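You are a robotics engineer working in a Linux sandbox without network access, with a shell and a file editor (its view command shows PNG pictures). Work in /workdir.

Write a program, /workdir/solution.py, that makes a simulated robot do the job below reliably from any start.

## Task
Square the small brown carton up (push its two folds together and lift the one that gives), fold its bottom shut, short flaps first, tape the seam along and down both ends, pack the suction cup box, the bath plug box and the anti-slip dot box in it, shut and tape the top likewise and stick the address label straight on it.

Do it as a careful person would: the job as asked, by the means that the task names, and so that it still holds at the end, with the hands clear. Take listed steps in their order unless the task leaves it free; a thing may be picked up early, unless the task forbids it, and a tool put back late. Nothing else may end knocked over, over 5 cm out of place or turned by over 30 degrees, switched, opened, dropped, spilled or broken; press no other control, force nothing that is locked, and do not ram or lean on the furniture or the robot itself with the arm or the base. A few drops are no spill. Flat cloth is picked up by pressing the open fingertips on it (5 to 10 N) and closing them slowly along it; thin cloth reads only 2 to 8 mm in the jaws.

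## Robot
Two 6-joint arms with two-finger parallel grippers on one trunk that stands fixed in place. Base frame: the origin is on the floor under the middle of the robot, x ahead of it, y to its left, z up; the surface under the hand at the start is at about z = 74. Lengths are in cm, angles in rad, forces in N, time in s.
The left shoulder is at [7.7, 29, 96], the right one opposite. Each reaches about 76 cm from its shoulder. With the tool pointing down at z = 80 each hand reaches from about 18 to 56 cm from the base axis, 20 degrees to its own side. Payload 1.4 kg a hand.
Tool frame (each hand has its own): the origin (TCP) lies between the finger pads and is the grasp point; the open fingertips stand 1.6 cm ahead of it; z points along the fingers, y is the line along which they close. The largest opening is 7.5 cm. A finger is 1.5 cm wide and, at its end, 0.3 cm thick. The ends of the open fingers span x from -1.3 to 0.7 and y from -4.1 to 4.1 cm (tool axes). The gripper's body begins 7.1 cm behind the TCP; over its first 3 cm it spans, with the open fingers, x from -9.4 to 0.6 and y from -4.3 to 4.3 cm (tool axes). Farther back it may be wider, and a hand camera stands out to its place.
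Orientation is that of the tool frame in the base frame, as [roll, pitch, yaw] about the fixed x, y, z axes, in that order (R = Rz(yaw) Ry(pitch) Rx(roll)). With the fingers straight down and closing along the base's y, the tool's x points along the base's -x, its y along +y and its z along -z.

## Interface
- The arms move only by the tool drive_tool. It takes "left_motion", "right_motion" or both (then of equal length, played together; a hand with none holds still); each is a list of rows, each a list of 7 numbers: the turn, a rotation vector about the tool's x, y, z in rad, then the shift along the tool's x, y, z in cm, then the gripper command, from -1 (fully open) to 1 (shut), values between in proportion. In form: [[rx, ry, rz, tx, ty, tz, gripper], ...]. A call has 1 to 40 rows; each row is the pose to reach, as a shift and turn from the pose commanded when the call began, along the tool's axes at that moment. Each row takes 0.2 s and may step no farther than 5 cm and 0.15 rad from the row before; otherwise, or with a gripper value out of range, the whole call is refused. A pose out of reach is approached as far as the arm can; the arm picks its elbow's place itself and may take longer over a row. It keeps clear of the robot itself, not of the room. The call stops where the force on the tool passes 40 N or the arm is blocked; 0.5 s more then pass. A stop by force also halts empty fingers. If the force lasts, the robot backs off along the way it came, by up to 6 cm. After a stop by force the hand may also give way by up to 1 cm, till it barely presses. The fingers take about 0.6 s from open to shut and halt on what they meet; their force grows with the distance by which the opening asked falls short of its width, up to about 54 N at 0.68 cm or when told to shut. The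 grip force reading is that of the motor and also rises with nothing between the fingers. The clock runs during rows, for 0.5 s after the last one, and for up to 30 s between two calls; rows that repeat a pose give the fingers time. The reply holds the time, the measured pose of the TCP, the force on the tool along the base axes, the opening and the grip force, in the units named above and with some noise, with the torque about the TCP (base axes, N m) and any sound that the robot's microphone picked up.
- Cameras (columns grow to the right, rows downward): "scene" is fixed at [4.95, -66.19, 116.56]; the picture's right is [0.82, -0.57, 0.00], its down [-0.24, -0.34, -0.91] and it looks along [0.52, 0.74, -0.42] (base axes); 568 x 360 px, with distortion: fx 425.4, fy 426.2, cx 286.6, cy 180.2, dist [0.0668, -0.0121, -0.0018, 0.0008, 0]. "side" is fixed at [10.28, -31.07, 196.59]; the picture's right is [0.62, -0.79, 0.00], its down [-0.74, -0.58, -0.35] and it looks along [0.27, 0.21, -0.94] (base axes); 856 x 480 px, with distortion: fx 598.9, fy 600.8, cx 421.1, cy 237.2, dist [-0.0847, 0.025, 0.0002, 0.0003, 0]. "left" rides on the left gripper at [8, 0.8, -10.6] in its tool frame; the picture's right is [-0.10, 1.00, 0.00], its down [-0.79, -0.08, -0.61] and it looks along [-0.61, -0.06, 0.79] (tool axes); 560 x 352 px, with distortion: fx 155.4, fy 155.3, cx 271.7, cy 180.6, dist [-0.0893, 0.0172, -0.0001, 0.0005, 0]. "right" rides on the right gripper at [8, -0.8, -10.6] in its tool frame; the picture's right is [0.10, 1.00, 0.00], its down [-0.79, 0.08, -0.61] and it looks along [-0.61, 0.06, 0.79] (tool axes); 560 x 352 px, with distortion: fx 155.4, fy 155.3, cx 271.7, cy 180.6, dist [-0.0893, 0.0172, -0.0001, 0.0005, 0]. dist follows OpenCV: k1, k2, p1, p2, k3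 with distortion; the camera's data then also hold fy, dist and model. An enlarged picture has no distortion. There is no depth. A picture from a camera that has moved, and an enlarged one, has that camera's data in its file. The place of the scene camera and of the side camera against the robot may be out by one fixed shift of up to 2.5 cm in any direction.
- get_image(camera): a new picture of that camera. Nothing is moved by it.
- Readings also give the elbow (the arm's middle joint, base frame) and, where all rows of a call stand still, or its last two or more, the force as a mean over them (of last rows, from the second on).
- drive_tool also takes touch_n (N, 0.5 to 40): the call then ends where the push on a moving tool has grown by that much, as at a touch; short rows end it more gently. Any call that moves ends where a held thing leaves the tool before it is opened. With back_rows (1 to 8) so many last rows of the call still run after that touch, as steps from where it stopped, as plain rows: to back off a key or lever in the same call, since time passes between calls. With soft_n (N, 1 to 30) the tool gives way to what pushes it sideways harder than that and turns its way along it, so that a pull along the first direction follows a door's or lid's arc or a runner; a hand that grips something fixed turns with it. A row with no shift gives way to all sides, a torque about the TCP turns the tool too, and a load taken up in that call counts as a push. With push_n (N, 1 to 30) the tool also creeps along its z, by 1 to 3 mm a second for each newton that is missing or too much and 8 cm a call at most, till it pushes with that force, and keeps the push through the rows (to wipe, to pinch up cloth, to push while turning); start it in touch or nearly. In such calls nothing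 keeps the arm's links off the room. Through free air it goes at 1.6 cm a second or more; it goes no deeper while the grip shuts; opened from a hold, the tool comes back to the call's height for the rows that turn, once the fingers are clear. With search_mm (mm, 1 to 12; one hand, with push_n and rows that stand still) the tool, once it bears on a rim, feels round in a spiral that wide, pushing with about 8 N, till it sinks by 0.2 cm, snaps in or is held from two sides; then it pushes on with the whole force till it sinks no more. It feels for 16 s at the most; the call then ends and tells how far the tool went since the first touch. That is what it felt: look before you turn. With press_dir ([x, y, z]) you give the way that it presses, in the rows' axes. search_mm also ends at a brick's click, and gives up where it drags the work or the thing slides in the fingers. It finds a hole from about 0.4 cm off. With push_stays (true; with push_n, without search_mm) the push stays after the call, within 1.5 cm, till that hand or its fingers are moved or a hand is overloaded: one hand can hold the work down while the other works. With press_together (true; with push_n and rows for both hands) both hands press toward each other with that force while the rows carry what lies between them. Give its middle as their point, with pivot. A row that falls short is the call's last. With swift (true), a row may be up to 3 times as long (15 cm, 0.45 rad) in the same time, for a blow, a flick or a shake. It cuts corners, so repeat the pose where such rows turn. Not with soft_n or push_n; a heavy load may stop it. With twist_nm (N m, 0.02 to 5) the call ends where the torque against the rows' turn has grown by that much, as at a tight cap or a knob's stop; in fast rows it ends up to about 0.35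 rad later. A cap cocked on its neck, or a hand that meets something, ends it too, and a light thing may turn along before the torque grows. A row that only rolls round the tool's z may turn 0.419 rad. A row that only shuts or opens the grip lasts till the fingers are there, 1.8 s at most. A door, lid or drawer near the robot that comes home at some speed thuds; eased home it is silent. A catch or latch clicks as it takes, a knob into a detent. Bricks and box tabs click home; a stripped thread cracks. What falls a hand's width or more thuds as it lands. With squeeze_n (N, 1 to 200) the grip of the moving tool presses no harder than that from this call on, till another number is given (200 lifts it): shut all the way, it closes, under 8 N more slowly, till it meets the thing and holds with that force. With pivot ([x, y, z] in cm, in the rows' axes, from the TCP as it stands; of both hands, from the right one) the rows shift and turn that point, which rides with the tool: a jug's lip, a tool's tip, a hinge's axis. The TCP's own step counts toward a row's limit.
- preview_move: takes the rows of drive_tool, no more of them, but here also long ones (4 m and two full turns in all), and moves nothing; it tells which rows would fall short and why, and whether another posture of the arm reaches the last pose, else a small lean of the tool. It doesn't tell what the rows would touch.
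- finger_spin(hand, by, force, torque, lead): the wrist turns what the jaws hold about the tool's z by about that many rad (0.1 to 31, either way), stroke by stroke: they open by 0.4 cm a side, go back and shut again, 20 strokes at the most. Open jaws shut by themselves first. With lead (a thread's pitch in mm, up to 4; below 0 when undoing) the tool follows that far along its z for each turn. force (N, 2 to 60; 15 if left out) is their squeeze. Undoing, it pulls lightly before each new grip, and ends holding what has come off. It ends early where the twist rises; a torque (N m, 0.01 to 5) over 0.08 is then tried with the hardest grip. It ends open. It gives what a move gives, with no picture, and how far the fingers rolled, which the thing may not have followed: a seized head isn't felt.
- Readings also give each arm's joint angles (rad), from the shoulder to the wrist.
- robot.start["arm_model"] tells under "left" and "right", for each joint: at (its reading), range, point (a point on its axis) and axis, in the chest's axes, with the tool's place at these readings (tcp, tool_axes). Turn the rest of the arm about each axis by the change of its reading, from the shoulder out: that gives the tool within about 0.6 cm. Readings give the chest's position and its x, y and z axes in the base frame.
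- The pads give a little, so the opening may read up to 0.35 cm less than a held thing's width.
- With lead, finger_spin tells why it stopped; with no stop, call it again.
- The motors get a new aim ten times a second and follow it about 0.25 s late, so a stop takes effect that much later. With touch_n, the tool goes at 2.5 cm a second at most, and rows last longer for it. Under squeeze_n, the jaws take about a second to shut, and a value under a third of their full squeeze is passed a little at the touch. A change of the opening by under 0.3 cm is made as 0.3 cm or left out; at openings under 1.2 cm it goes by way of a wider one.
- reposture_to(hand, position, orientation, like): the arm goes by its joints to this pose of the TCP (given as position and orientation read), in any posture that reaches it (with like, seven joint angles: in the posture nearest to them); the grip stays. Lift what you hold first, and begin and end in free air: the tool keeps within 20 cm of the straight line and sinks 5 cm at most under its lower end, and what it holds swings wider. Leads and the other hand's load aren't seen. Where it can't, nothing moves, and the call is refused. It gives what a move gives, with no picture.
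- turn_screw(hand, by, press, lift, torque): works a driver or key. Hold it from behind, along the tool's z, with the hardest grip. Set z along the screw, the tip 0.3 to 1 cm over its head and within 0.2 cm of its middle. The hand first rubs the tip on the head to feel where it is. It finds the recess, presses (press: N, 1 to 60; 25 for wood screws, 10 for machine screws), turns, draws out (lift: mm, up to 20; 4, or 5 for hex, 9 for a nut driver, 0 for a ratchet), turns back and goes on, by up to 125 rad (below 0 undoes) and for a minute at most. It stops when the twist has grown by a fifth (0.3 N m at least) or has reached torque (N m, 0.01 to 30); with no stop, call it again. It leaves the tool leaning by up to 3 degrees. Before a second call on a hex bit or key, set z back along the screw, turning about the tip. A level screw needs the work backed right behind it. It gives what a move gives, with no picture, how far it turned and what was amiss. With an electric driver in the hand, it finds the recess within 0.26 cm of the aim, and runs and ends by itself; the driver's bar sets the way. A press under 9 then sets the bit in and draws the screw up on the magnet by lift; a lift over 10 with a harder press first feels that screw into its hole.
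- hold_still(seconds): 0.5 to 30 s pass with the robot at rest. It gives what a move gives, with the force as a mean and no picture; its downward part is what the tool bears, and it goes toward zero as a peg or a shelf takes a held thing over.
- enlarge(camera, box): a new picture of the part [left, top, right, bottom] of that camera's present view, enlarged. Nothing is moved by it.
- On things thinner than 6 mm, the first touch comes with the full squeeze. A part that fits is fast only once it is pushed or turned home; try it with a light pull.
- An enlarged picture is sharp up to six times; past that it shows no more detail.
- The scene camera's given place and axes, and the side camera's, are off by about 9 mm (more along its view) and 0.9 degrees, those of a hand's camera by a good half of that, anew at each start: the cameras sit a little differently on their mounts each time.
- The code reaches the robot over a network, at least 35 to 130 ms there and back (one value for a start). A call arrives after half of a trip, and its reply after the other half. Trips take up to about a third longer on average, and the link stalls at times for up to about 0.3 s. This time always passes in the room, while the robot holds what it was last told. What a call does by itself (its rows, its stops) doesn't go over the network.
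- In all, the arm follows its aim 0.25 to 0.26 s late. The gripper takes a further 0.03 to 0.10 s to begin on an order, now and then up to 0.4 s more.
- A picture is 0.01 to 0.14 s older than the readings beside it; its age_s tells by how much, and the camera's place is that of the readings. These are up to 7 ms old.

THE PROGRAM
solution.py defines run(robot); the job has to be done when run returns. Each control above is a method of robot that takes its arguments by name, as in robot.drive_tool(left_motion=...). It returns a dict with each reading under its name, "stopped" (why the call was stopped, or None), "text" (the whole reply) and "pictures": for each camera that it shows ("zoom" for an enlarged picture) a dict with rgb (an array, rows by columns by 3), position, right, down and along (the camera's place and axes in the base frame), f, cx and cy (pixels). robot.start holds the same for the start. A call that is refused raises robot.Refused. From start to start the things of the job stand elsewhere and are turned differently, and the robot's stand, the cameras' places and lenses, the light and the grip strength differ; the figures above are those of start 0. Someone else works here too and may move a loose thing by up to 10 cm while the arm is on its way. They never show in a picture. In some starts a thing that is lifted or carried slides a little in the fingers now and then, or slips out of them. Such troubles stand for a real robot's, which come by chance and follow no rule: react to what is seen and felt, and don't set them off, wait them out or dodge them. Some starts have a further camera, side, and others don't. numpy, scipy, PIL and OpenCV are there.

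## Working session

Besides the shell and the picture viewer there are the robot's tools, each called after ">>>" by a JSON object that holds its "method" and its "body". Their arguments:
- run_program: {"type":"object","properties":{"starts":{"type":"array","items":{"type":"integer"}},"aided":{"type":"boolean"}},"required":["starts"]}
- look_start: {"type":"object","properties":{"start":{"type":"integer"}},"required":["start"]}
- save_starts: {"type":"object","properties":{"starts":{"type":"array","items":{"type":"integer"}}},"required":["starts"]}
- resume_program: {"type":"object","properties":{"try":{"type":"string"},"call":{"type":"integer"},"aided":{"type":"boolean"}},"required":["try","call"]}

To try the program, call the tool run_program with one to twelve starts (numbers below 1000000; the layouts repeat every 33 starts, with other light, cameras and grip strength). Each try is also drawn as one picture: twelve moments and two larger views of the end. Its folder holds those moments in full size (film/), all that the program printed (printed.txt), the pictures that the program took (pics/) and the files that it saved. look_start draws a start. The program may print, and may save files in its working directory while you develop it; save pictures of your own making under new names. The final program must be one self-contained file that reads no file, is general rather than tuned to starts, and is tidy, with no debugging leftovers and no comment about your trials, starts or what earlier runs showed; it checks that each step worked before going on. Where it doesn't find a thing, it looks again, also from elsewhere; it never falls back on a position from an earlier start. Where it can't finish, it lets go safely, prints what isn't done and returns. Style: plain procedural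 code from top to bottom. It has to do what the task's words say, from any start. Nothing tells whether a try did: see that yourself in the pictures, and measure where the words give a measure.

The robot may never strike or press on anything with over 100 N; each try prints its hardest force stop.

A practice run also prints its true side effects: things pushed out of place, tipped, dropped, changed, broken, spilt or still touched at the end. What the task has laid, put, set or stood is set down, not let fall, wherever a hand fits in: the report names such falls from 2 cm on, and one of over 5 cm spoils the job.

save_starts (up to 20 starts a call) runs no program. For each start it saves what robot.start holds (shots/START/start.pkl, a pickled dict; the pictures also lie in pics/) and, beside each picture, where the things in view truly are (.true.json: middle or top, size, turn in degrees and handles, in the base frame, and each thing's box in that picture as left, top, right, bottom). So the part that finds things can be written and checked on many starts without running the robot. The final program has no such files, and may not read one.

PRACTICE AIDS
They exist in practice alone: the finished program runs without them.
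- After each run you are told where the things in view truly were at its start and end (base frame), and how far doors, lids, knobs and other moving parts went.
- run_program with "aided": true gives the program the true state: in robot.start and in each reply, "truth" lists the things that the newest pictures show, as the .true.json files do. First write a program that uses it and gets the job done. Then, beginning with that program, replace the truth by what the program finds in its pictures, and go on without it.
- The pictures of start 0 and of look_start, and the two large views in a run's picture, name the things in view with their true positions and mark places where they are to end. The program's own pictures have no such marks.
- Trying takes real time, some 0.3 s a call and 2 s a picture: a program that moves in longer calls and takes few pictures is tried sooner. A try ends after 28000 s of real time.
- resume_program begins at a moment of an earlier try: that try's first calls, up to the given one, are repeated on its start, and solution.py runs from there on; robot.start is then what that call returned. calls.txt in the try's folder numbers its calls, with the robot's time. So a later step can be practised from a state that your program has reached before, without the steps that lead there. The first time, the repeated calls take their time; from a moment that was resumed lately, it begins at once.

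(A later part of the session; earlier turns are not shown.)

```bash
cd /workdir && cat src/00_base.py
```

```text
"""Erect, tape, pack, shut and label a small carton with two arms."""
import math
import re
from itertools import product

import cv2
import numpy as np
from scipy.optimize import least_squares
from scipy.spatial.transform import Rotation

HANDS = ("left", "right")
OPEN, SHUT = -1.0, 1.0
UP = np.array([0.0, 0.0, 1.0])
S = {}  # all that is known about the robot and the room in this run


class Failed(Exception):
    """A step could not be done."""


# ---------------------------------------------------------------- geometry

def vec(*values):
    return np.array(values, float)


def unit(v):
    v = np.asarray(v, float)
    return v / np.linalg.norm(v)


def cross(a, b):
    return np.array([a[1] * b[2] - a[2] * b[1], a[2] * b[0] - a[0] * b[2], a[0] * b[1] - a[1] * b[0]])


def wrap(angle, period=360.0):
    return (angle + period / 2) % period - period / 2


def turn(axis, degrees):
    """Rotation matrix about an axis."""
    return cv2.Rodrigues(unit(axis) * math.radians(degrees))[0]


def rotvec(R):
    return Rotation.from_matrix(R).as_rotvec()


def frame(R=None, p=(0, 0, 0)):
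    T = np.eye(4)
    if R is not None:
        T[:3, :3] = R
    T[:3, 3] = p
    return T


def inv(T):
    return frame(T[:3, :3].T, -T[:3, :3].T @ T[:3, 3])


def at(T, points):
    return np.asarray(points, float) @ T[:3, :3].T + T[:3, 3]


def shifted(T, by):
    return frame(T[:3, :3], T[:3, 3] + by)


def turned(T, point, axis, degrees):
    R = turn(axis, degrees)
    return frame(R @ T[:3, :3], point + R @ (T[:3, 3] - point))


def blend(A, B, t):
    R = A[:3, :3] @ cv2.Rodrigues(rotvec(A[:3, :3].T @ B[:3, :3]) * t)[0]
    return frame(R, A[:3, 3] + t * (B[:3, 3] - A[:3, 3]))


def apart(A, B):
    """Distance in cm and angle in rad between two poses."""
    c = (np.trace(A[:3, :3].T @ B[:3, :3]) - 1) / 2
    return np.linalg.norm(A[:3, 3] - B[:3, 3]), math.acos(min(1.0, max(-1.0, c)))


def tool(point, z, x, local=(0, 0, 0)):
    """Tool pose with the fingers along z, its x axis toward x and the tool's point `local` at `point`."""
    z = unit(z)
    x = unit(np.asarray(x, float) - z * (z @ np.asarray(x, float)))
    R = np.column_stack([x, cross(z, x), z])
    return frame(R, np.asarray(point, float) - R @ np.asarray(local, float))


# ---------------------------------------------------------------- the arms

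ARM_BASE = {"left": vec(6, 30, 96), "right": vec(6, -30, 96)}
UPPER_ARM, FOREARM, WRIST_LINK, TILT_MOTOR = 26.4, 25.23, 7.4, 9.5
WRIST = vec(-4.4, 0, -16.63)
TIP = vec(0, 0, 1.6)
AS_READ = np.zeros(9)
STIFFNESS = vec(76, 76, 80, 12.5, 10.3, 10)  # N m a rad
JOINT_PLAY = np.radians([0.22, 0.7, 0.7, 0.6, 0.5, 0.45])  # by so much a joint trails its command
JOINT_LOW = vec(-2.55, -1.536, 0.035, -1.536, -1.536, -2.059)
JOINT_HIGH = vec(2.55, 2.059, 3.054, 1.536, 1.536, 2.059)


def joints(hand, T, skew=None):
    """Joint readings (heading, shoulder, elbow, pitch, side tilt, roll) for a tool pose, or None.

    An arm's skew is what its joints truly stand at beyond their readings, and the shift of its base."""
    skew = S["skew"][hand] if skew is None else skew
    w = T[:3, :3] @ WRIST + T[:3, 3] - ARM_BASE[hand] - skew[6:]
    heading = math.atan2(w[1], w[0])
    out = vec(math.cos(heading), math.sin(heading), 0)
    side = vec(-out[1], out[0], 0)
    z = T[:3, 2]
    tilt = math.asin(min(1.0, max(-1.0, z @ side)))
    slope = math.atan2(z[2], z @ out)
    r = w @ out - 2.0 - WRIST_LINK * math.cos(slope)
    h = w[2] - WRIST_LINK * math.sin(slope)
    d = math.hypot(r, h)
    c = (d * d - UPPER_ARM ** 2 - FOREARM ** 2) / (2 * UPPER_ARM * FOREARM)
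    if abs(c) > 1:
        return None
    bend = math.acos(c)
    rise = math.atan2(h, r) + math.atan2(FOREARM * math.sin(bend), UPPER_ARM + FOREARM * math.cos(bend))
    shoulder = math.pi / 2 - rise
    elbow = 1.811 - shoulder - (rise - bend)
    pitch = wrap(math.pi / 2 - shoulder - elbow - slope, 2 * math.pi)
    x0 = out * math.sin(slope) - UP * math.cos(slope)
    roll = math.atan2(T[:3, 0] @ cross(z, x0), T[:3, 0] @ x0)
    return vec(heading, shoulder, elbow, pitch, tilt, roll) - skew[:6]


def reached(hand, T):
    q = joints(hand, T)
    if q is None:
        raise Failed("a pose is out of the %s arm's reach" % hand)
    return q


def arm_chain(hand, q, skew=None):
    """Tool pose and the points shoulder, elbow, pitch joint, wrist and end of the tilt motor for joint readings."""
    skew = S["skew"][hand] if skew is None else skew
    q = q + skew[:6]
    out = vec(math.cos(q[0]), math.sin(q[0]), 0)
    side = vec(-out[1], out[0], 0)
    slopes = (math.pi / 2 - q[1], 1.811 - q[1] - q[2], math.pi / 2 - q[1] - q[2] - q[3])
    points = [ARM_BASE[hand] + skew[6:] + 2.0 * out]
    for length, slope in zip((UPPER_ARM, FOREARM, WRIST_LINK), slopes):
        d = out * math.cos(slope) + UP * math.sin(slope)
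        points.append(points[-1] + length * d)
    z = d * math.cos(q[4]) + side * math.sin(q[4])
    x0 = out * math.sin(slope) - UP * math.cos(slope)
    return tool(points[-1], z, x0 * math.cos(q[5]) + cross(z, x0) * math.sin(q[5]), WRIST), points + [points[-1] - TILT_MOTOR * x0]


def slack(hand, T):
    """How far, in rad, the arm stays from its limits at a tool pose; negative when out of reach."""
    q = joints(hand, T)
    if q is None:
        return -1.0
    return float(min((q - JOINT_LOW).min(), (JOINT_HIGH - q).min(), q[2] - 0.45, 2.9 - q[2]))


def bearing(hand, T, force, point=TIP, torque=(0, 0, 0)):
    """The pose to command so that the soft arm stands at T while its `point` pushes with `force` (N)."""
    q, load = joints(hand, T), np.zeros(6)
    if q is None:
        return T
    for i in range(6):
        U = arm_chain(hand, q + 1e-4 * np.eye(6)[i])[0]
        spin = U[:3, :3] @ T[:3, :3].T
        load[i] = (at(U, point) - at(T, point)) @ force / 1e-2 + vec(spin[2, 1], spin[0, 2], spin[1, 0]) @ torque / 1e-4
    return arm_chain(hand, np.clip(q + load / STIFFNESS, JOINT_LOW + 0.01, JOINT_HIGH - 0.01))[0]


def note(reply):
    """Keep the readings of a reply."""
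    for hand in HANDS:
        if hand + "_position" in reply:
            R = Rotation.from_euler("xyz", reply[hand + "_orientation"]).as_matrix()
            S["read"][hand] = frame(R, reply[hand + "_position"])
            q = joints(hand, S["read"][hand], AS_READ)
            S["pose"][hand] = S["read"][hand] if q is None else arm_chain(hand, q)[0]
            S["force"][hand] = np.array(reply[hand + "_ft_force"], float)
            S["gap"][hand] = float(reply[hand + "_finger_gap"])
    S["heard"] += re.findall(r"\w+", " ".join(re.findall("heard: (.*)", reply.get("text", ""))))
    return reply


def skew_for(hand, offsets, shift):
    """The skew for joint offsets in degrees; with no further shift the readings hold in the middle of the arm's work."""
    work = tool((38, ARM_BASE[hand][1] * 2 / 3, 80), -UP, (-1, 0, 0))
    skew = np.r_[np.radians(offsets), 0, 0, 0]
    skew[6:] = work[:3, 3] - arm_chain(hand, joints(hand, work, AS_READ), skew)[0][:3, 3] + shift
    return skew


def set_skew(hand, skew):
    for kept in (S["pose"], S["aim"]):
        kept[hand] = arm_chain(hand, reached(hand, kept[hand]), skew)[0]
    S["skew"][hand] = skew


def gap_command(cm):
    return 1.0 - 2.0 * min(max(cm, 0.0), 7.5) / 7.5


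def line(A, B, cm=2.5, rad=0.11, least=1):
    """Poses from A (left out) to B in even steps."""
    d, a = apart(A, B)
    n = max(least, math.ceil(d / cm - 1e-6), math.ceil(a / rad - 1e-6))
    return [blend(A, B, (i + 1) / n) for i in range(n)]


def through(start, poses, cm=2.5, rad=0.11):
    path = []
    for T in poses:
        path += line(path[-1] if path else start, T, cm, rad)
    return path


def ahead_of_friction(hand, path):
    """The poses to command for a path: each joint is led by as much as its friction makes it trail."""
    sent, last = [], joints(hand, S["aim"][hand])
    for T in path:
        q = joints(hand, T)
        if q is not None and last is not None:
            S["lead"][hand] = np.clip(S["lead"][hand] + 4 * (q - last) / JOINT_PLAY, -1, 1)
            T = arm_chain(hand, np.clip(q + S["lead"][hand] * S["play"][hand], JOINT_LOW + 0.005, JOINT_HIGH - 0.005), AS_READ)[0]
        sent.append(T)
        last = q
    return sent


def drive(robot, paths, grips=None, **options):
    """Play lists of tool poses, one a row, given in the base frame for one hand or both."""
    S["grip"].update(grips or {})
    S["views"].clear()
    count = max(len(p) for p in paths.values())
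    rows = {hand: [S["sent"][hand]] for hand in paths}
    for poses in zip(*[ahead_of_friction(hand, path + path[-1:] * (count - len(path))) for hand, path in paths.items()]):
        parts = max(len(line(rows[hand][-1], T, 4.9, 0.148)) for hand, T in zip(paths, poses))
        for hand, T in zip(paths, poses):
            rows[hand] += line(rows[hand][-1], T, 4.9, 0.148, parts)
    first = 1
    while first < len(rows[hand]):
        motions = {}
        for hand in paths:
            steps = [inv(S["sent"][hand]) @ T for T in rows[hand][first:first + 40]]
            motions[hand + "_motion"] = [[float(v) for v in (*rotvec(D[:3, :3]), *D[:3, 3], S["grip"][hand])] for D in steps]
        reply = note(robot.drive_tool(**motions, **options))
        cut_short = reply["stopped"] or "out of reach" in reply["text"]
        for hand in paths:
            S["aim"][hand] = S["pose"][hand].copy() if cut_short else paths[hand][-1]
            S["sent"][hand] = S["read"][hand].copy() if cut_short else rows[hand][:first + 40][-1]
            S["lead"][hand] *= not cut_short
        slipped = re.search(r"row (\d+) \((\w+) hand\): the held thing left", reply["text"])
        if slipped and slipped[2] in S["held"]:
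            raise Failed("the %s slipped from the fingers" % S["held"][slipped[2]]["name"])
        if slipped:
            first = min(first + int(slipped[1]), len(rows[hand]) - 1)
            parts = max(len(line(S["sent"][hand], rows[hand][first], 2.0, 0.1)) for hand in paths)
            rows = {hand: [None] + line(S["sent"][hand], rows[hand][first], 2.0, 0.1, parts) + rows[hand][first + 1:] for hand in paths}
            first = 1
        elif cut_short:
            break
        else:
            first += 40
    return reply


def move(robot, hand, *poses, cm=2.5, rad=0.11, grip=None, **options):
    path = through(S["aim"][hand], poses, cm, rad)
    return drive(robot, {hand: path}, None if grip is None else {hand: grip}, **options)


def move_both(robot, left, right, cm=2.5, rad=0.11, **options):
    """Take both hands through their lists of poses in step."""
    paths = {hand: [S["aim"][hand]] for hand in HANDS}
    for goals in zip(left, right):
        count = max(len(line(paths[hand][-1], T, cm, rad)) for hand, T in zip(HANDS, goals))
        for hand, T in zip(HANDS, goals):
            paths[hand] += line(paths[hand][-1], T, cm, rad, count)
    return drive(robot, {hand: path[1:] for hand, path in paths.items()}, **options)


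def settle(robot, hand, T, within=0.2):
    """Bring a hand to a pose nearby, and make up for what its readings say it falls short."""
    aim = T
    for _ in range(3):
        move(robot, hand, aim, cm=1.5)
        miss = T[:3, 3] - S["pose"][hand][:3, 3]
        if np.abs(miss).max() < within:
            break
        aim = shifted(aim, np.clip(0.7 * miss, -0.5, 0.5))


def set_grip(robot, hand, value, rows=3, **options):
    return drive(robot, {hand: [S["aim"][hand]] * rows}, {hand: value}, **options)


def wait(robot, seconds):
    note(robot.hold_still(seconds=seconds))


def joint_path(hand, A, B, cm=4.0, rad=0.14):
    """Poses from A to B along a straight line in joint space."""
    a, b = reached(hand, A), reached(hand, B)
    n = 1
    while True:
        path = [arm_chain(hand, a + (b - a) * (i + 1) / n)[0] for i in range(n)]
        steps = np.array([apart(P, Q) for P, Q in zip([A] + path, path)])
        worst = max(steps[:, 0].max() / cm, steps[:, 1].max() / rad)
        if worst <= 1:
            return path
        n = max(n + 1, int(n * worst))


def begin(robot):
    S.clear()
    S.update(read={}, pose={}, force={}, gap={}, load={}, held={}, things={}, cameras={}, views={}, heard=[], grip=dict.fromkeys(HANDS, OPEN), skew=dict.fromkeys(HANDS, AS_READ))
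    note(robot.start)
    S.update(aim=dict(S["pose"]), sent=dict(S["read"]), lead={hand: np.zeros(6) for hand in HANDS}, play=dict.fromkeys(HANDS, JOINT_PLAY))
```

```bash
cd /workdir && cat src/10_carton.py src/20_clear.py
```

```text
# ---------------------------------------------------------------- the things on the table
# A thing is a set of coloured blocks (pose, half sizes, colour) that depends on a few numbers, first of all x, y and turn.

TABLE = 74.0


def sin(degrees):
    return math.sin(math.radians(degrees))


def cos(degrees):
    return math.cos(math.radians(degrees))


def yaw_of(v):
    return math.degrees(math.atan2(v[1], v[0]))


def block(T, size, kind=""):
    return T, np.asarray(size, float) / 2, kind


def ring(T, inner, outer, height, kind):
    """A twelve-sided stand-in for a ring."""
    middle = frame(None, ((inner + 0.99 * outer) / 2, 0, 0))
    return [block(T @ frame(turn(UP, a)) @ middle, (0.99 * outer - inner, 0.53 * outer, height), kind) for a in range(0, 360, 30)]


def on_table(numbers, height=0.0):
    return frame(turn(UP, numbers[2]), (numbers[0], numbers[1], TABLE + height))


def add_thing(name, shape, numbers):
    S["things"][name] = dict(shape=shape, numbers=np.array(numbers, float))


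def numbers_of(name):
    return S["things"][name]["numbers"]


def parts_of(name, numbers=None):
    return S["things"][name]["shape"](numbers_of(name) if numbers is None else numbers)


GOODS = {"suction cup box": ("blue", (10, 5.2, 3.6)), "bath plug box": ("yellow", (7.5, 5.5, 3)), "anti-slip dot box": ("green", (13, 4.5, 2.6))}


def goods_shape(name):
    kind, size = GOODS[name]
    return lambda numbers: [block(on_table(numbers, size[2] / 2), size, kind)]


# The carton's frame: origin in the middle of the tube, z toward the end that is worked on next, x toward the long wall
# that is the far one when it stands. Its numbers: x, y, turn, the angle of its corners, those of the upper flaps and its tilt.

LONG, WIDE, HIGH, FLAP, CARD = 22.0, 15.0, 10.1, 7.6, 0.35
FAR, NEAR, LEFT, RIGHT = SIDES = range(4)
STANDING, LYING, UPSIDE_DOWN = 0, -90, -180
PLACE, THETA, FLAPS, LONG_FLAPS, SHORT_FLAPS, TILT = slice(3), 3, slice(4, 8), slice(4, 6), slice(6, 8), 8


def wall(side, theta):
    """Middle of a wall, its direction round the tube, its outward normal, half its length and half its height."""
    across, sign = vec(sin(theta), -cos(theta), 0), 1 if side in (FAR, LEFT) else -1
    if side in (FAR, NEAR):
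        normal = vec(sign, 0, 0)
        return sign * across * WIDE / 2 + normal * CARD / 2, vec(0, 1, 0), normal, LONG / 2, HIGH / 2
    normal = sign * vec(cos(theta), sin(theta), 0)
    return vec(0, sign * LONG / 2, 0) + normal * CARD / 2, across, normal, WIDE / 2, HIGH / 2 - CARD


def flap(side, theta, angle, end=1):
    """Middle of a flap's hinge, the hinge's direction, the flap's direction, its outward normal and half its width."""
    middle, along, normal, half, high = wall(side, theta)
    out = UP * end
    return middle + out * high, along, out * cos(angle) - normal * sin(angle), normal * cos(angle) + out * sin(angle), half - 0.45


def carton_blocks(C, theta, angles=(0, 0, 0, 0), without=None):
    blocks = []
    for side in SIDES:
        middle, along, normal, half, high = wall(side, theta)
        blocks.append(block(C @ frame(np.column_stack([along, normal, cross(along, normal)]), middle), (2 * (half + CARD), CARD, 2 * high), "card"))
        for end, angle in [(-1, S["lower flaps"])] + [(1, angles[side])] * (side != without):
            hinge, along, out, normal, half = flap(side, theta, angle, end)
            blocks.append(block(C @ frame(np.column_stack([along, out, cross(along, out)]), hinge + out * FLAP / 2), (2 * half, FLAP, CARD), "card"))
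    return blocks


def carton_corners(theta):
    low = HIGH / 2 + (CARD / 2 if S["lower flaps"] else FLAP)
    return np.array([(x * (WIDE / 2 * sin(theta) + CARD), y * (LONG / 2 + CARD) - x * WIDE / 2 * cos(theta), z)
                     for x in (-1, 1) for y in (-1, 1) for z in (-low, HIGH / 2 + FLAP)])


def resting(place, tilt, theta, hover=0.0):
    """The carton's frame with its lowest corner on the table."""
    R = turn(UP, place[2]) @ turn((0, 1, 0), tilt)
    return frame(R, (place[0], place[1], TABLE + hover - (carton_corners(theta) @ R[2]).min()))


def bulk(C, theta):
    """One block round the carton."""
    corners = carton_corners(theta)
    return block(C @ frame(None, corners.mean(axis=0)), np.ptp(corners, axis=0))


def carton_shape(numbers):
    return carton_blocks(resting(numbers, numbers[TILT], numbers[THETA]), numbers[THETA], numbers[FLAPS])


def carton():
    """The carton's frame and the angle of its corners."""
    numbers = numbers_of("carton")
    return resting(numbers, numbers[TILT], numbers[THETA]), numbers[THETA]


def carton_but(which, values):
    """The carton's numbers with some of them changed."""
    numbers = numbers_of("carton").copy()
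    numbers[which] = values
    return numbers
# ---------------------------------------------------------------- keeping clear
# A hand and its arm are a set of balls (x, y, z, radius); the things of the room are blocks (pose, half sizes).

FINGER_BALLS = np.repeat([  # y is counted outward from the pad
    (-0.4, 0.1, 1.35, 0.25), (0.35, 0.1, 1.35, 0.25), (0.2, 0.3, -1.0, 0.4), (-2.0, 0.25, -0.5, 0.4),
    (-3.7, 0.45, -2.6, 0.5), (-0.1, 0.7, -3.3, 0.7), (-5.5, 0.7, -4.0, 0.7), (-8.5, 0.9, -5.3, 0.9),
    (-0.5, 1.1, -5.4, 1.1), (-3.5, 1.1, -5.2, 1.1)], 2, axis=0)
FINGER_SIDES = np.tile((1, -1), len(FINGER_BALLS) // 2)
BODY_BALLS = np.array([(x, y, -8.5, 2.0) for x in (-1.3, -4.4, -7.5) for y in (-2.4, 0, 2.4)]
                      + [(-4.4, 0, z, 3.1) for z in (-11.5, -14, -16.5, -19)]
                      + [(0.5, 0, -11.7, 1.0), (3, 0, -11.7, 1.0), (5.5, 0, -11.7, 1.0), (8.4, 0, -11.4, 2.3)])
LINK_BALLS = np.array([(0, 0, 0.5, 0.5, 0, 3.6), (0, 0, 0.4, 0.2, 0.4, 3.0)]  # shares of the arm's five points, and radius
                      + [(0, 0, 0, 0.6, 0.4, 3.1), (0, 0, 0, 0.3, 0.7, 3.1), (0, 0, -0.2, 0.33, 0.87, 1.6)]
                      + [(0, 1 - t, t, 0, 0, 4.0 if t else 6.0) for t in np.linspace(0, 1, 7)] + [(0.2, 0.8, 0, 0, 0, 5.8), (0.4, 0.6, 0, 0, 0, 4.4)])
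TIPS, FINGERS = 8, len(FINGER_BALLS)  # so many of a hand's first balls are its fingertips and its fingers
ROBOT_BLOCKS = [(frame(None, (0, 0, 70)), vec(15.5, 42, 20)), (frame(None, (-8, 0, 110)), vec(5, 5, 40)), (frame(None, (-4, 0, 160)), vec(12, 13, 20)),
                (frame(None, (6, 30, 95)), vec(6.5, 5.5, 6.5)), (frame(None, (6, -30, 95)), vec(6.5, 5.5, 6.5))]


def packed(blocks):
    return np.array([b[0][:3, :3] for b in blocks]), np.array([b[0][:3, 3] for b in blocks]), np.array([b[1] for b in blocks])


def room(*left_out):
    """All that a hand must keep clear of, but for the named things; blocks without a colour stand in for a thing of many parts."""
    things = [parts_of(name) for name in S["things"] if name not in left_out]
    return packed(ROBOT_BLOCKS + [part for parts in things for part in [part for part in parts if not part[2]] or parts])


def fixtures(*left_out):
    """The room without the things that can be moved out of the way."""
    return room("carton", *GOODS, *left_out)


def cubes(B):
    """Blocks round those balls that are near the table."""
    return [block(frame(None, ball[:3]), [2 * ball[3]] * 3) for ball in B if ball[2] - ball[3] < TABLE + 5]


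def balls_at(hand, q, gap, load=None):
    T, points = arm_chain(hand, q)
    own = np.vstack([FINGER_BALLS, BODY_BALLS] + ([] if load is None else [load]))
    own[:FINGERS, 1] = (own[:FINGERS, 1] + gap / 2) * FINGER_SIDES
    own[:, :3] = at(T, own[:, :3])
    return np.vstack([own, np.column_stack([LINK_BALLS[:, :5] @ np.array(points), LINK_BALLS[:, 5]])])


def balls(hand, T, gap=0.0, load=None):
    """Balls of a hand, its load and its arm in the base frame."""
    return balls_at(hand, reached(hand, T), gap, load)


def distances(B, blocks):
    """Distance of each ball from the nearest of the packed blocks."""
    R, p, half = blocks
    d = np.abs(R.transpose(0, 2, 1) @ (B[:, :3].T - p[:, :, None])) - half[:, :, None]
    return (np.sqrt((np.maximum(d, 0) ** 2).sum(axis=1)) + np.minimum(d.max(axis=1), 0)).min(axis=0) - B[:, 3]


def between(A, B):
    """Least distance between two sets of balls."""
    return float((np.linalg.norm(A[:, None, :3] - B[None, :, :3], axis=2) - A[:, None, 3] - B[None, :, 3]).min())


def margin(hand, T, far, near=None, gap=0.0, touching=TIPS, load=None):
    """Room to spare at a pose in cm, where 0.1 rad to a joint's limit counts as 1 cm. The first balls may touch `near`."""
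    spare = 10 * slack(hand, T)
    if spare < 0:
        return spare - 2
    B = balls(hand, T, gap, load)
    spare = min(spare, distances(B, far).min())
    return spare if near is None else min(spare, distances(B[touching:], near).min())


def leanings(most, rolls=range(0, 360, 30)):
    """Orientations of a tool that points down, leaning by up to `most` degrees."""
    found = []
    for lean in range(0, most + 1, 15):
        for way in range(0, 360, 30 if lean else 360):
            tilt = turn((cos(way), sin(way), 0), lean)
            found += [tilt @ tool((0, 0, 0), -UP, (cos(roll), sin(roll), 0))[:3, :3] for roll in rolls]
    return found


def tip_at(point, R, local=TIP):
    return frame(R, point - R @ local)


def other(hand):
    return HANDS[1 - HANDS.index(hand)]


def standing(hand):
    """Balls of a hand where it is now."""
    return balls(hand, S["pose"][hand], S["gap"][hand], S["load"].get(hand))


def spare_room(B, blocks, partner):
    """Distance of each ball from the blocks and from the other arm's balls."""
    apart_from = (np.linalg.norm(B[:, None, :3] - partner[None, :, :3], axis=2) - partner[:, 3]).min(axis=1) - B[:, 3] - 1
    return np.minimum(distances(B, blocks), apart_from)


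def free_way(hand, a, b, ends, gap, blocks, wanted):
    """Whether the straight way between two sets of joint angles keeps clear; less is asked near the tight `ends`."""
    load, partner = S["load"].get(hand), standing(other(hand))
    marks = [(B, spare_room(B, blocks, partner)) for B in (balls_at(hand, q, gap, load) for q in ends)]
    count = int(np.abs((b - a) * vec(50, 50, 40, 25, 20, 12)).sum() / 2.0) + 1
    for i in sorted(range(1, count + 1), key=lambda i: -(i & -i)):
        B = balls_at(hand, a + (b - a) * i / count, gap, load)
        need = np.min([had - 0.3 + wanted / 20 * np.linalg.norm(B[:, :3] - M[:, :3], axis=1) for M, had in marks], axis=0)
        if (spare_room(B, blocks, partner) < np.minimum(need, wanted)).any():
            return False
    return True


def within_limits(q, spare=0.02):
    return np.clip(q, JOINT_LOW + spare, JOINT_HIGH - spare)


def route(hand, start, goal, gap, blocks, wanted):
    """Joint angles on a free way from one pose to another, if there is one: straight, or else from two random trees."""
    ends = [within_limits(reached(hand, T)) for T in (start, goal)]
    if free_way(hand, *ends, ends, gap, blocks, wanted):
        return ends
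    dice = np.random.default_rng(0)
    trees = [[(q, None)] for q in ends]
    low, high = within_limits(vec(-1.6, -0.6, 0.6, -9, -1.3, -9), 0.08), within_limits(vec(1.6, 1.5, 2.7, 9, 1.3, 9), 0.08)
    for step in range(1200):
        tree, facing = trees[step % 2], trees[1 - step % 2]
        aim = dice.uniform(low, high) if step % 3 == 0 else np.clip(tree[dice.integers(len(tree))][0] + dice.normal(0, 0.3, 6), low, high)
        node = min(tree, key=lambda n: np.abs(n[0] - aim).sum())
        q = node[0] + (aim - node[0]) * min(1.0, dice.uniform(0.1, 0.5) / (np.abs(aim - node[0]).max() + 1e-9))
        if not free_way(hand, node[0], q, ends, gap, blocks, wanted):
            continue
        tree.append((q, node))
        meeting = min(facing, key=lambda n: np.abs(n[0] - q).sum())
        if free_way(hand, q, meeting[0], ends, gap, blocks, wanted):
            halves = [[], []]
            for half, node in zip(halves, (tree[-1], meeting)):
                while node:
                    half.append(node[0])
                    node = node[1]
            way = halves[step % 2][::-1] + halves[1 - step % 2]
            kept = [0]
            while kept[-1] < len(way) - 1:
                i = kept[-1]
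                kept.append(next(j for j in range(len(way) - 1, i, -1) if j == i + 1 or free_way(hand, way[i], way[j], ends, gap, blocks, wanted)))
            return [way[i] for i in kept]
    return None


def withdraw(robot, hand):
    """Take a hand a short way off from what it is near, with its fingers as they are."""
    blocks, partner, gap = room(), standing(other(hand)), S["gap"][hand]
    start = within_limits(reached(hand, S["pose"][hand]))
    steps = np.random.default_rng(0).normal(0, 1, (1000, 6)) * np.linspace(0, 0.3, 1000)[:, None] * vec(0.5, 0.7, 1, 1, 0.6, 0.3)

    def worth(q):
        B = balls_at(hand, q, gap, S["load"].get(hand))
        return min(3.0, spare_room(B, blocks, partner).min()) + B[0, 2] / 20 - np.abs((q - start) * vec(3, 2, 1.5, 1, 1.5, 1)).sum() / 2

    goal = next((q for q in sorted(within_limits(start + steps), key=worth, reverse=True) if free_way(hand, start, q, [start], gap, blocks, 1.5)), start)
    relaxed = S["aim"][hand] if hand in S["held"] else S["pose"][hand]
    drive(robot, {hand: line(S["aim"][hand], relaxed) + joint_path(hand, relaxed, arm_chain(hand, goal)[0], 2.0, 0.1)})


def travel(robot, hand, goal, grip=None, left_out=(), cm=4.0, rad=0.14):
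    """Take a hand to a pose through free air."""
    gap = S["gap"][hand] if grip is None else max(S["gap"][hand], (1 - grip) * 3.75)
    way = route(hand, S["aim"][hand], goal, gap, room(*left_out), 2.5) or route(hand, S["aim"][hand], goal, gap, room(*left_out), 0.8)
    if not way:
        raise Failed("the %s hand finds no free way" % hand)
    poses = [S["aim"][hand]] + [arm_chain(hand, q)[0] for q in way[1:]]
    path = [T for A, B in zip(poses, poses[1:]) for T in joint_path(hand, A, B, cm, rad)]
    reply = drive(robot, {hand: path}, None if grip is None else {hand: grip})
    if apart(S["aim"][hand], poses[-1])[0] > 3.5:
        raise Failed("the %s hand was stopped on its way" % hand)
    return reply


def park(robot, hand, keep_from):
    """Take a hand out of the way of some balls."""
    side, blocks, load = np.sign(ARM_BASE[hand][1]), room(), S["load"].get(hand)
    poses = [tool((x, side * y, z), -UP, (-1, 0, 0)) for z in (99, 104) for y in (33, 27, 40) for x in (30, 25, 20)]
    poses = [T for T in poses if slack(hand, T) > 0.1]
    travel(robot, hand, max(poses, key=lambda T: min(3.0, distances(balls(hand, T, 7.5, load), blocks).min()) + min(15, between(balls(hand, T, 7.5, load), keep_from)) / 5))


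def make_way(robot, hand, *poses):
    """Park the other hand if it stands near where this one is to go."""
    B = np.vstack([balls(hand, T, 7.5, S["load"].get(hand)) for T in poses])
    if between(B, standing(other(hand))) < 9:
        park(robot, other(hand), B)


def travel_both(robot, goals, grips):
    order = sorted(HANDS, key=lambda hand: -between(balls(hand, goals[hand], 7.5), standing(other(hand))))
    make_way(robot, order[0], goals[order[0]])
    for hand in order:
        travel(robot, hand, goals[hand], grips[hand])
```

```bash
cd /workdir && cat src/35_survey.py src/37_hold.py
```

```text
# ---------------------------------------------------------------- finding things

TABLE_SIZE = vec(55.2, 123.6)
DRAWINGS = [(22.9, y) for y in (15, 5, -5, -15)] + [(14, y) for y in (15, 5, -5)] + [(5, y) for y in (11.3, 8.7, -8.7, -11.3)]
LOOKOUTS = (((27, 24, 104), (15, 6, -30), 0), ((31, 10, 104), (12, -14, -30), 70), ((39, 20, 104), (10, -8, -30), -70))
CAMERA, GAZE = vec(8, 0, -10.6), unit((-0.25, 0, 1))  # in the tool's frame, where the camera is and where it sees past the fingers
PLACE_SPREAD = (2, 2, 10)
MIRROR = np.diag([1.0, -1.0, 1.0, 1.0])


def top_shape(numbers):
    return [block(on_table(numbers, -0.1), (*TABLE_SIZE, 0.2), "cool grey")]


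def table_shape(numbers):
    return [block(on_table(numbers, -10), (300, 300, 20))]


def walls_shape(numbers):
    """The table stands in a corner."""
    return [block(on_table(numbers) @ frame(None, (TABLE_SIZE[0] / 2 + 11.5, 0, 0)), (20, 300, 200)),
            block(on_table(numbers) @ frame(None, (0, TABLE_SIZE[1] / 2 + 11.5, 0)), (300, 20, 200))]


def leaflet_face(numbers):
    return on_table(numbers) @ frame(turn((0, 1, 0), -61), (-9.65, 0, 0))


def leaflet_shape(numbers):
    return [block(leaflet_face(numbers) @ frame(None, (15.1, 0, -0.15)), (30.2, 42, 0.3), "white")]


def roll_shape(numbers):
    return ring(on_table(numbers, 2.4), 3.8, 5.4, 4.8, "brown") + [block(on_table(numbers, 2.4), (10, 10, 4.8))]


def paper_shape(numbers):
    return [block(on_table(numbers, 1.2), (30, 14, 2.4), "card")]


def over_table(places):
    """How far places lie within the table's edges."""
    return (TABLE_SIZE / 2 - np.abs(at(inv(on_table(numbers_of("table"))), places)[..., :2])).min(axis=-1)


def carton_outline(numbers):
    """One block round the carton, up to its lowest upper flap."""
    corners = np.array([at(T, CORNERS * half) for T, half, _ in carton_shape(numbers)])
    low, high = corners.min(axis=(0, 1)), corners.max(axis=(0, 1))
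    if abs(numbers[TILT] - STANDING) < 1:
        high[2] = max(corners[2::3, :, 2].max(axis=1).min(), corners[0, :, 2].max())
    return [block(frame(None, (low + high) / 2), high - low, "card")]


def best_fit(views, name, shape, guesses, spread=PLACE_SPREAD):
    """Fit a thing from each of some guesses, which come with a worth each, and keep the best."""
    tried, most = [], max(worth for worth, _ in guesses)
    for worth, numbers in guesses:
        if worth >= most - 0.35 * abs(most):
            add_thing(name, shape, numbers)
            fit(views, {name: spread}, (14, 9, 6, 4, 3))
            tried.append(dict(S["things"][name], worth=worth))
    S["things"][name] = max(tried, key=lambda thing: thing["worth"] / 2 + quality(thing))
    return S["things"][name]


def quality(thing):
    return thing["share"] * thing["count"] / (thing["count"] + 20)


def well_seen(name):
    thing = S["things"][name]
    return thing["share"] > (0.55 if name == "carton" else 0.4) and thing["count"] > 25 and thing["doubt"][:2].max() < 0.3


def recognise(views):
    """Find all the things on the table, and with them how the cameras and the arms truly stand."""
    zero, flat = np.zeros(3), vec(0, 0, 0, 2, 0, 0, 0, 0, LYING)
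    S.update({"things": {}, "lower flaps": 0})
    flat[:3] = search(views, carton_outline(flat), (42, 0), 40, range(-90, 90, 6))[0][1]
    add_thing("carton", carton_shape, flat)
    fit(views, {"carton": (3, 3, 6, 0, 0, 0, 0, 0, 0)}, (36, 26, 18, 12, 8, 5, 4), True)
    drawings = [block(leaflet_face(zero) @ frame(None, (x, y, 0)), (5.5, 6.5, 0.1), "brown") for x, y in DRAWINGS]
    best_fit(views, "leaflet", leaflet_shape, search(views, drawings, flat, 50, range(-75, 76, 3))[:1], (1, 1, 2))
    L, yaw = on_table(numbers_of("leaflet")), numbers_of("leaflet")[2]
    best_fit(views, "table", top_shape, search(views, top_shape(zero), at(L, (-17.6, 3, 0)), 2, yaw + np.arange(-4, 5))[:1], (1, 1, 3))
    table = numbers_of("table")
    add_thing("table", table_shape, table)
    add_thing("walls", walls_shape, table)
    wanted = [("paper", paper_shape, range(0, 180, 6)), ("gun", gun_shape, range(0, 360, 6)), ("feeder", feeder_shape, range(-70, 71, 10))]
    wanted += [(name, goods_shape(name), range(0, 180, 15)) for name in GOODS] + [(name, roll_shape, [0]) for name in ("roll", "other roll")]
    for name, shape, yaws in wanted:
        best_fit(views, name, shape, search(views, shape(zero), table, 62, table[2] + np.array(yaws), room("table")))
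    spreads = {name: np.r_[PLACE_SPREAD, 0 * thing["numbers"][3:]] for name, thing in S["things"].items() if thing.get("share", 0) > 0.25}
    fit(views, spreads, (20, 14, 9, 6, 4, 3, 3), True)
    for hand in HANDS:
        set_skew(hand, skew_for(hand, *np.split(S["cameras"][hand]["numbers"][6:], [6])))


def snapshot(robot, camera):
    """A camera's view since the last move."""
    if camera not in S["views"]:
        S["views"][camera] = make_view(camera, note(robot.get_image(camera=camera))["pictures"][camera])
    return S["views"][camera]


def views_of(robot, point):
    """The views of the fixed cameras and of those on the hands that face a point."""
    return [snapshot(robot, camera) for camera in S["cameras"] if camera not in HANDS or unit(at(inv(S["pose"][camera]), point) - CAMERA) @ GAZE > 0.4]


def middle_of(name):
    """The middle of a thing and how far it reaches from there."""
    corners = np.vstack([at(T, CORNERS * half) for T, half, _ in coloured(name)])
    middle = (corners.min(axis=0) + corners.max(axis=0)) / 2
    return middle, np.linalg.norm(corners - middle, axis=1).max()


def peer(robot, hands, middle, size, liking, left_out=None):
    """Take the hand that suits best to where its camera sees round a point, along a direction that a function likes; gives that view."""
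    blocks, options = room(), []
    for hand, R, distance in product(hands, leanings(60), (17 + size, 22 + 1.4 * size)):
        T = frame(R, middle - R @ (CAMERA + GAZE * distance))
        if slack(hand, T) > 0.1:
            options.append((liking(R @ GAZE) - 0.08 * np.abs(reached(hand, T) - reached(hand, S["pose"][hand])).sum() - distance / 100, hand, T))
    for _, hand, T in sorted(options, key=lambda option: -option[0]):
        clear = spare_room(balls(hand, T, 7.5), blocks, standing(other(hand))).min() > 4
        if clear and first_hit(at(T, CAMERA), middle[None], room(left_out))[1][0] > np.linalg.norm(middle - at(T, CAMERA)):
            travel(robot, hand, T)
            return [snapshot(robot, hand)]
    return []


def new_view(robot, hands, name, views):
    """Add to the views one of a thing from a new side."""
    middle, size = middle_of(name)
    known = [unit(middle - view["T"][:3, 3]) for view in views if np.linalg.norm(middle - view["T"][:3, 3]) < 24 + 1.5 * size]
    views += peer(robot, hands, middle, size, lambda gaze: min([np.linalg.norm(gaze - way) for way in known] + [0.8]), name)


def survey(robot):
    """Look the table over from above, then its things from nearer by."""
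    views = [make_view(camera, picture) for camera, picture in robot.start["pictures"].items()]
    for point, way, roll in LOOKOUTS:
        left = tool(point, way, (-1, 0, -1)) @ frame(turn(UP, roll))
        right = shifted(MIRROR @ left @ MIRROR, (0, -12, 0))
        drive(robot, {hand: joint_path(hand, S["aim"][hand], T) for hand, T in zip(HANDS, (left, right))})
        views += [snapshot(robot, camera) for camera in (HANDS if roll else S["cameras"])]
    for hand in HANDS:
        seat_camera(hand, views)
    recognise(views)
    for hand, name in (("right", "gun"), ("left", "feeder"), ("left", "carton"), ("left", "bath plug box"), ("right", "carton"), ("right", "gun")):
        new_view(robot, [hand], name, views)
    recognise(views)
    S["gun's place"] = numbers_of("gun").copy()
    keep_look(robot, "survey", views)  #DEV


def locate(views, name, believed, reach):
    """Find a thing in the views within reach of where it is believed to be."""
    shape, plain = S["things"][name]["shape"], np.r_[0, 0, 0, believed[3:]]
    if name == "carton":
        loose = 14 if abs(believed[TILT] - STANDING) < 1 else 4
        pattern, yaws, spread = carton_outline(plain), range(-40, 41, 8), (*PLACE_SPREAD, 1 if S["lower flaps"] else 6, *[loose] * 4, 0)
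    else:
        pattern, yaws, spread = shape(plain), range(-90, 90, 15) if name in GOODS else range(-60, 61, 6), PLACE_SPREAD
    guesses = [(worth, np.r_[place, believed[3:]]) for worth, place in search(views, pattern, believed, reach, believed[2] + np.array(yaws))[:4]]
    return best_fit(views, name, shape, guesses + [(guesses[0][0], believed)], spread)


def carton_guesses():
    """Other ways in which the carton may have come to be."""
    if abs(numbers_of("carton")[TILT] - STANDING) < 1:
        flaps = [(0, 0, short, other_short) for short, other_short in product((10, 92), repeat=2)] + [(*long, 92, 92) for long in ((0, 55), (55, 0), (55, 55), (90, 90))]
        return [carton_but(FLAPS, angles) for angles in flaps] + [carton_but(TILT, LYING)]
    return [carton_but(THETA, theta) for theta in (2, 25, 50, 75) if not S["lower flaps"]] + [carton_but(TILT, tilt) for tilt in (STANDING, LYING, UPSIDE_DOWN)[:2 + (S["lower flaps"] > 0)]]


def look(robot, name, others=(), free=HANDS):
    """See where a thing is now, if need be from elsewhere with the free hands; it may also be as other sets of numbers say."""
    before = S["things"][name]
    views = views_of(robot, middle_of(name)[0])
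    for reach in (13, 14, 20, 30, 45):
        found = [locate(views, name, numbers, reach) for numbers in (before["numbers"], *others)]
        S["things"][name] = max(found, key=lambda thing: quality(thing) + 0.03 * (thing is found[0]))
        keep_look(robot, name, views, before, found)  #DEV
        if well_seen(name):
            return
        S["things"][name] = before
        if not free:
            return
        others = carton_guesses() if name == "carton" and reach > 13 else others
        new_view(robot, [hand for hand in free if hand not in S["load"]], name, views)
    raise Failed("the %s is not to be seen" % name)


def confirm(robot, name):
    """Make sure that a thing has stayed where the hands are about to take it."""
    aims, before = dict(S["aim"]), numbers_of(name)
    look(robot, name)
    if np.linalg.norm((numbers_of(name) - before)[PLACE] * vec(1, 1, middle_of(name)[1] / 60)) > 1.5:
        raise Failed("the %s was moved" % name)
    if any(S["aim"][hand] is not aims[hand] for hand in HANDS):
        travel_both(robot, aims, S["grip"])


def shows(robot, kind, points):
    """For each camera that can see some points, the share of them that has a colour."""
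    seen = []
    for view in views_of(robot, points.mean(axis=0)):
        colours, shown = colours_at(view, project(view, points))
        shown &= first_hit(view["T"][:3, 3], points, packed([part for name in S["things"] for part in coloured(name)]))[1] > np.linalg.norm(points - view["T"][:3, 3], axis=1) - 1
        if shown.sum() > len(points) / 3:
            seen.append(likeness(colours[shown], kind).mean())
    log("  shows", kind, np.round(seen, 2))  #DEV
    return seen
# ---------------------------------------------------------------- picking up and setting down
# A grip is the tool's pose in the frame of a thing's foot.


def handling(name):
    """A thing's width between the fingers, the squeeze for it, its weight and its outline as balls in the frame of its foot."""
    if name == "gun":
        return HANDLE_WIDE, 200, GUN_WEIGHT, GUN_BALLS
    long, wide, high = GOODS[name][1]
    return wide, 12, 0.4, np.array([(x * (long - high) / 2, y * (wide - high) / 2, high / 2, 0.6 * high) for x in (-1, -0.5, 0, 0.5, 1) for y in (-1, 1)])


def outline(name, F):
    B = handling(name)[3]
    return np.column_stack([at(F, B[:, :3]), B[:, 3]])


def opening(name):
    return min(7.5, handling(name)[0] + 4)


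def grip_room(hand, name, place, grip, far):
    """The room to spare for taking a thing from a place or setting it down there."""
    T = on_table(place) @ grip
    if slack(hand, T) < 0:
        return -9.0
    return min(2.0, *[margin(hand, pose, far, None, opening(name)) for pose in (shifted(T, UP), shifted(T, -T[:3, 2] * 5), shifted(T, UP * 5))])


def carrying(hand, F, force=(0, 0, 0), point=(0, 0, 0)):
    """The pose to command so that a held thing's foot stands at F and a point of it pushes with a force."""
    T, lift = F @ grip_of(hand), UP * handling(S["held"][hand]["name"])[2]
    return bearing(hand, T, force + lift, at(inv(T) @ F, point), cross(F[:3, :3] @ (CENTRE_OF_WEIGHT - point), lift) / 100)


def take(robot, hand, name, grip):
    """Pick a thing up."""
    (width, squeeze, _, _), T = handling(name), on_table(numbers_of(name)) @ grip
    make_way(robot, hand, T)
    travel(robot, hand, shifted(T, -T[:3, 2] * 5), gap_command(opening(name)))
    confirm(robot, name)
    F = on_table(numbers_of(name))
    move(robot, hand, F @ grip @ frame(None, (0, 0, -4)))
    settle(robot, hand, F @ grip)
    set_grip(robot, hand, SHUT, 6, squeeze_n=squeeze)
    state(robot, "gripped", [hand])  #DEV
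    if abs(S["gap"][hand] - width) > 0.8:
        set_grip(robot, hand, gap_command(opening(name)), squeeze_n=200)
        raise Failed("the fingers missed the %s" % name)
    grip = frame(grip[:3, :3], at(inv(F), S["pose"][hand][:3, 3]) * vec(1, 0, 1) + grip[:3, 3] * vec(0, 1, 0))
    S["held"][hand] = dict(S["things"].pop(name), name=name, grip=grip)
    S["load"][hand] = outline(name, inv(grip))
    move(robot, hand, carrying(hand, F), carrying(hand, shifted(F, UP * 4)))


def lost(hand):
    return S["gap"][hand] < handling(S["held"][hand]["name"])[0] - 1


def grip_of(hand):
    if lost(hand):
        raise Failed("the %s slipped from the fingers" % S["held"][hand]["name"])
    return S["held"][hand]["grip"]


def see_grip(robot, hand):
    """See how a held thing sits in the fingers."""
    held, load = S["held"][hand], S["load"].pop(hand)
    views = [snapshot(robot, camera) for camera in S["cameras"] if camera != other(hand)]
    views = [dict(view, hidden=arms_in(view)) for view in views]
    S["load"][hand] = load
    T, parts = S["pose"][hand], [(inv(grip_of(hand)) @ inv(on_table(np.zeros(3))) @ P, half, kind) for P, half, kind in held["shape"](np.zeros(3))]
    best_fit(views, "in hand", lambda numbers: [(T @ nudge(numbers) @ P, half, kind) for P, half, kind in parts], [(0, np.zeros(6))], (0.7, 4, 0.7, 0.7, 0.05, 0.7))
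    keep_look(robot, "in hand", views, hand)  #DEV
    seen = S["things"].pop("in hand")
    if seen["share"] > 0.4:
        held["grip"] = held["grip"] @ inv(nudge(seen["numbers"]))


def release(robot, hand, gap):
    """Open the fingers; what they held counts as lying on the table under them."""
    held = S["held"].pop(hand)
    F = S["pose"][hand] @ inv(held["grip"])
    add_thing(held["name"], held["shape"], (*F[:2, 3], yaw_of(F[:3, 0])))
    del S["load"][hand]
    set_grip(robot, hand, gap_command(gap), squeeze_n=200)


def set_down(robot, hand, place):
    make_way(robot, hand, on_table(place) @ grip_of(hand))
    travel(robot, hand, carrying(hand, on_table(place, 4)))
    move(robot, hand, carrying(hand, on_table(place, 0.5)), on_table(place) @ grip_of(hand), cm=1.2)
    release(robot, hand, opening(S["held"][hand]["name"]))
    move(robot, hand, S["aim"][hand] @ frame(None, (0, 0, -5)))


def shift(robot, name, grips, places):
    """Move a thing to the best of some places, which come with a liking each; grips come with a hand and a liking each."""
    far, best = room(name), (-9.0,)
    places = sorted(places, key=lambda pair: -pair[1])[:400]
    for hand, grip, bonus in sorted(grips, key=lambda option: -option[2]):
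        start = grip_room(hand, name, numbers_of(name), grip, far)
        for place, liking in places:
            if start > 0 and start + liking + bonus > best[0]:
                spare = min(start, grip_room(hand, name, place, grip, far))
                if spare > 0 and spare + liking + bonus > best[0]:
                    best = spare + liking + bonus, hand, grip, place
                    S["dev"] = "spare %.1f bonus %.1f" % (spare, bonus)  #DEV
    if len(best) == 1:
        raise Failed("the %s is out of reach" % name)
    _, hand, grip, place = best
    log("! shift", name, hand, S["dev"], numbers_of(name).round(), place.round())  #DEV
    take(robot, hand, name, grip)
    set_down(robot, hand, place)
    look(robot, name)


def box_grip(name, sign, along, lean, tilt):
    """Tool pose across a box."""
    height = GOODS[name][1][2] - 0.2 - abs(lean) / 90
    return frame(turn((1, 0, 0), tilt), (sign * along, 0, height)) @ tool((0, 0, 0), (sign * sin(lean), 0, -cos(lean)), (sign, 0, 0))


def pass_box(robot, name, liking):
    """Move a box to the free place that a function likes best; where that gives nothing, the box must not lie."""
    far, places = room(name, "table"), []
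    for x, y in product(range(14, 66, 3), range(-58, 60, 3)):
        for place in [vec(x, y, yaw) for yaw in range(0, 180, 30) if over_table((x, y, 0)) > 4.5]:
            worth = distances(outline(name, on_table(place)), far).min() > 2 and liking(place)
            places += [(place + (0, 0, half_turn), worth) for half_turn in (0, 180) if worth]
    keys = product(HANDS, (1, -1), (0, 15, -15, 30, -30, -45, -60), (0, 15, -15, 25, -25))
    shift(robot, name, [(hand, box_grip(name, sign, 0, lean, tilt), -abs(lean) / 60 - abs(tilt) / 12) for hand, sign, lean, tilt in keys], places)


def clear_away(robot, blocks):
    """Move the boxes out of some blocks."""
    zone = packed(blocks)

    def clearance(name, place):
        return distances(outline(name, on_table(place)), zone).min()

    def liking(name, place):
        return clearance(name, place) > 2.5 and 5 + min(clearance(name, place), 8) / 8 - np.hypot(*(place - numbers_of(name))[:2]) / 25

    for name in sorted((name for name in GOODS if name in S["things"]), key=lambda name: -clearance(name, numbers_of(name))):
        if clearance(name, numbers_of(name)) < 1:
            look(robot, name)
            pass_box(robot, name, lambda place: liking(name, place))
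```

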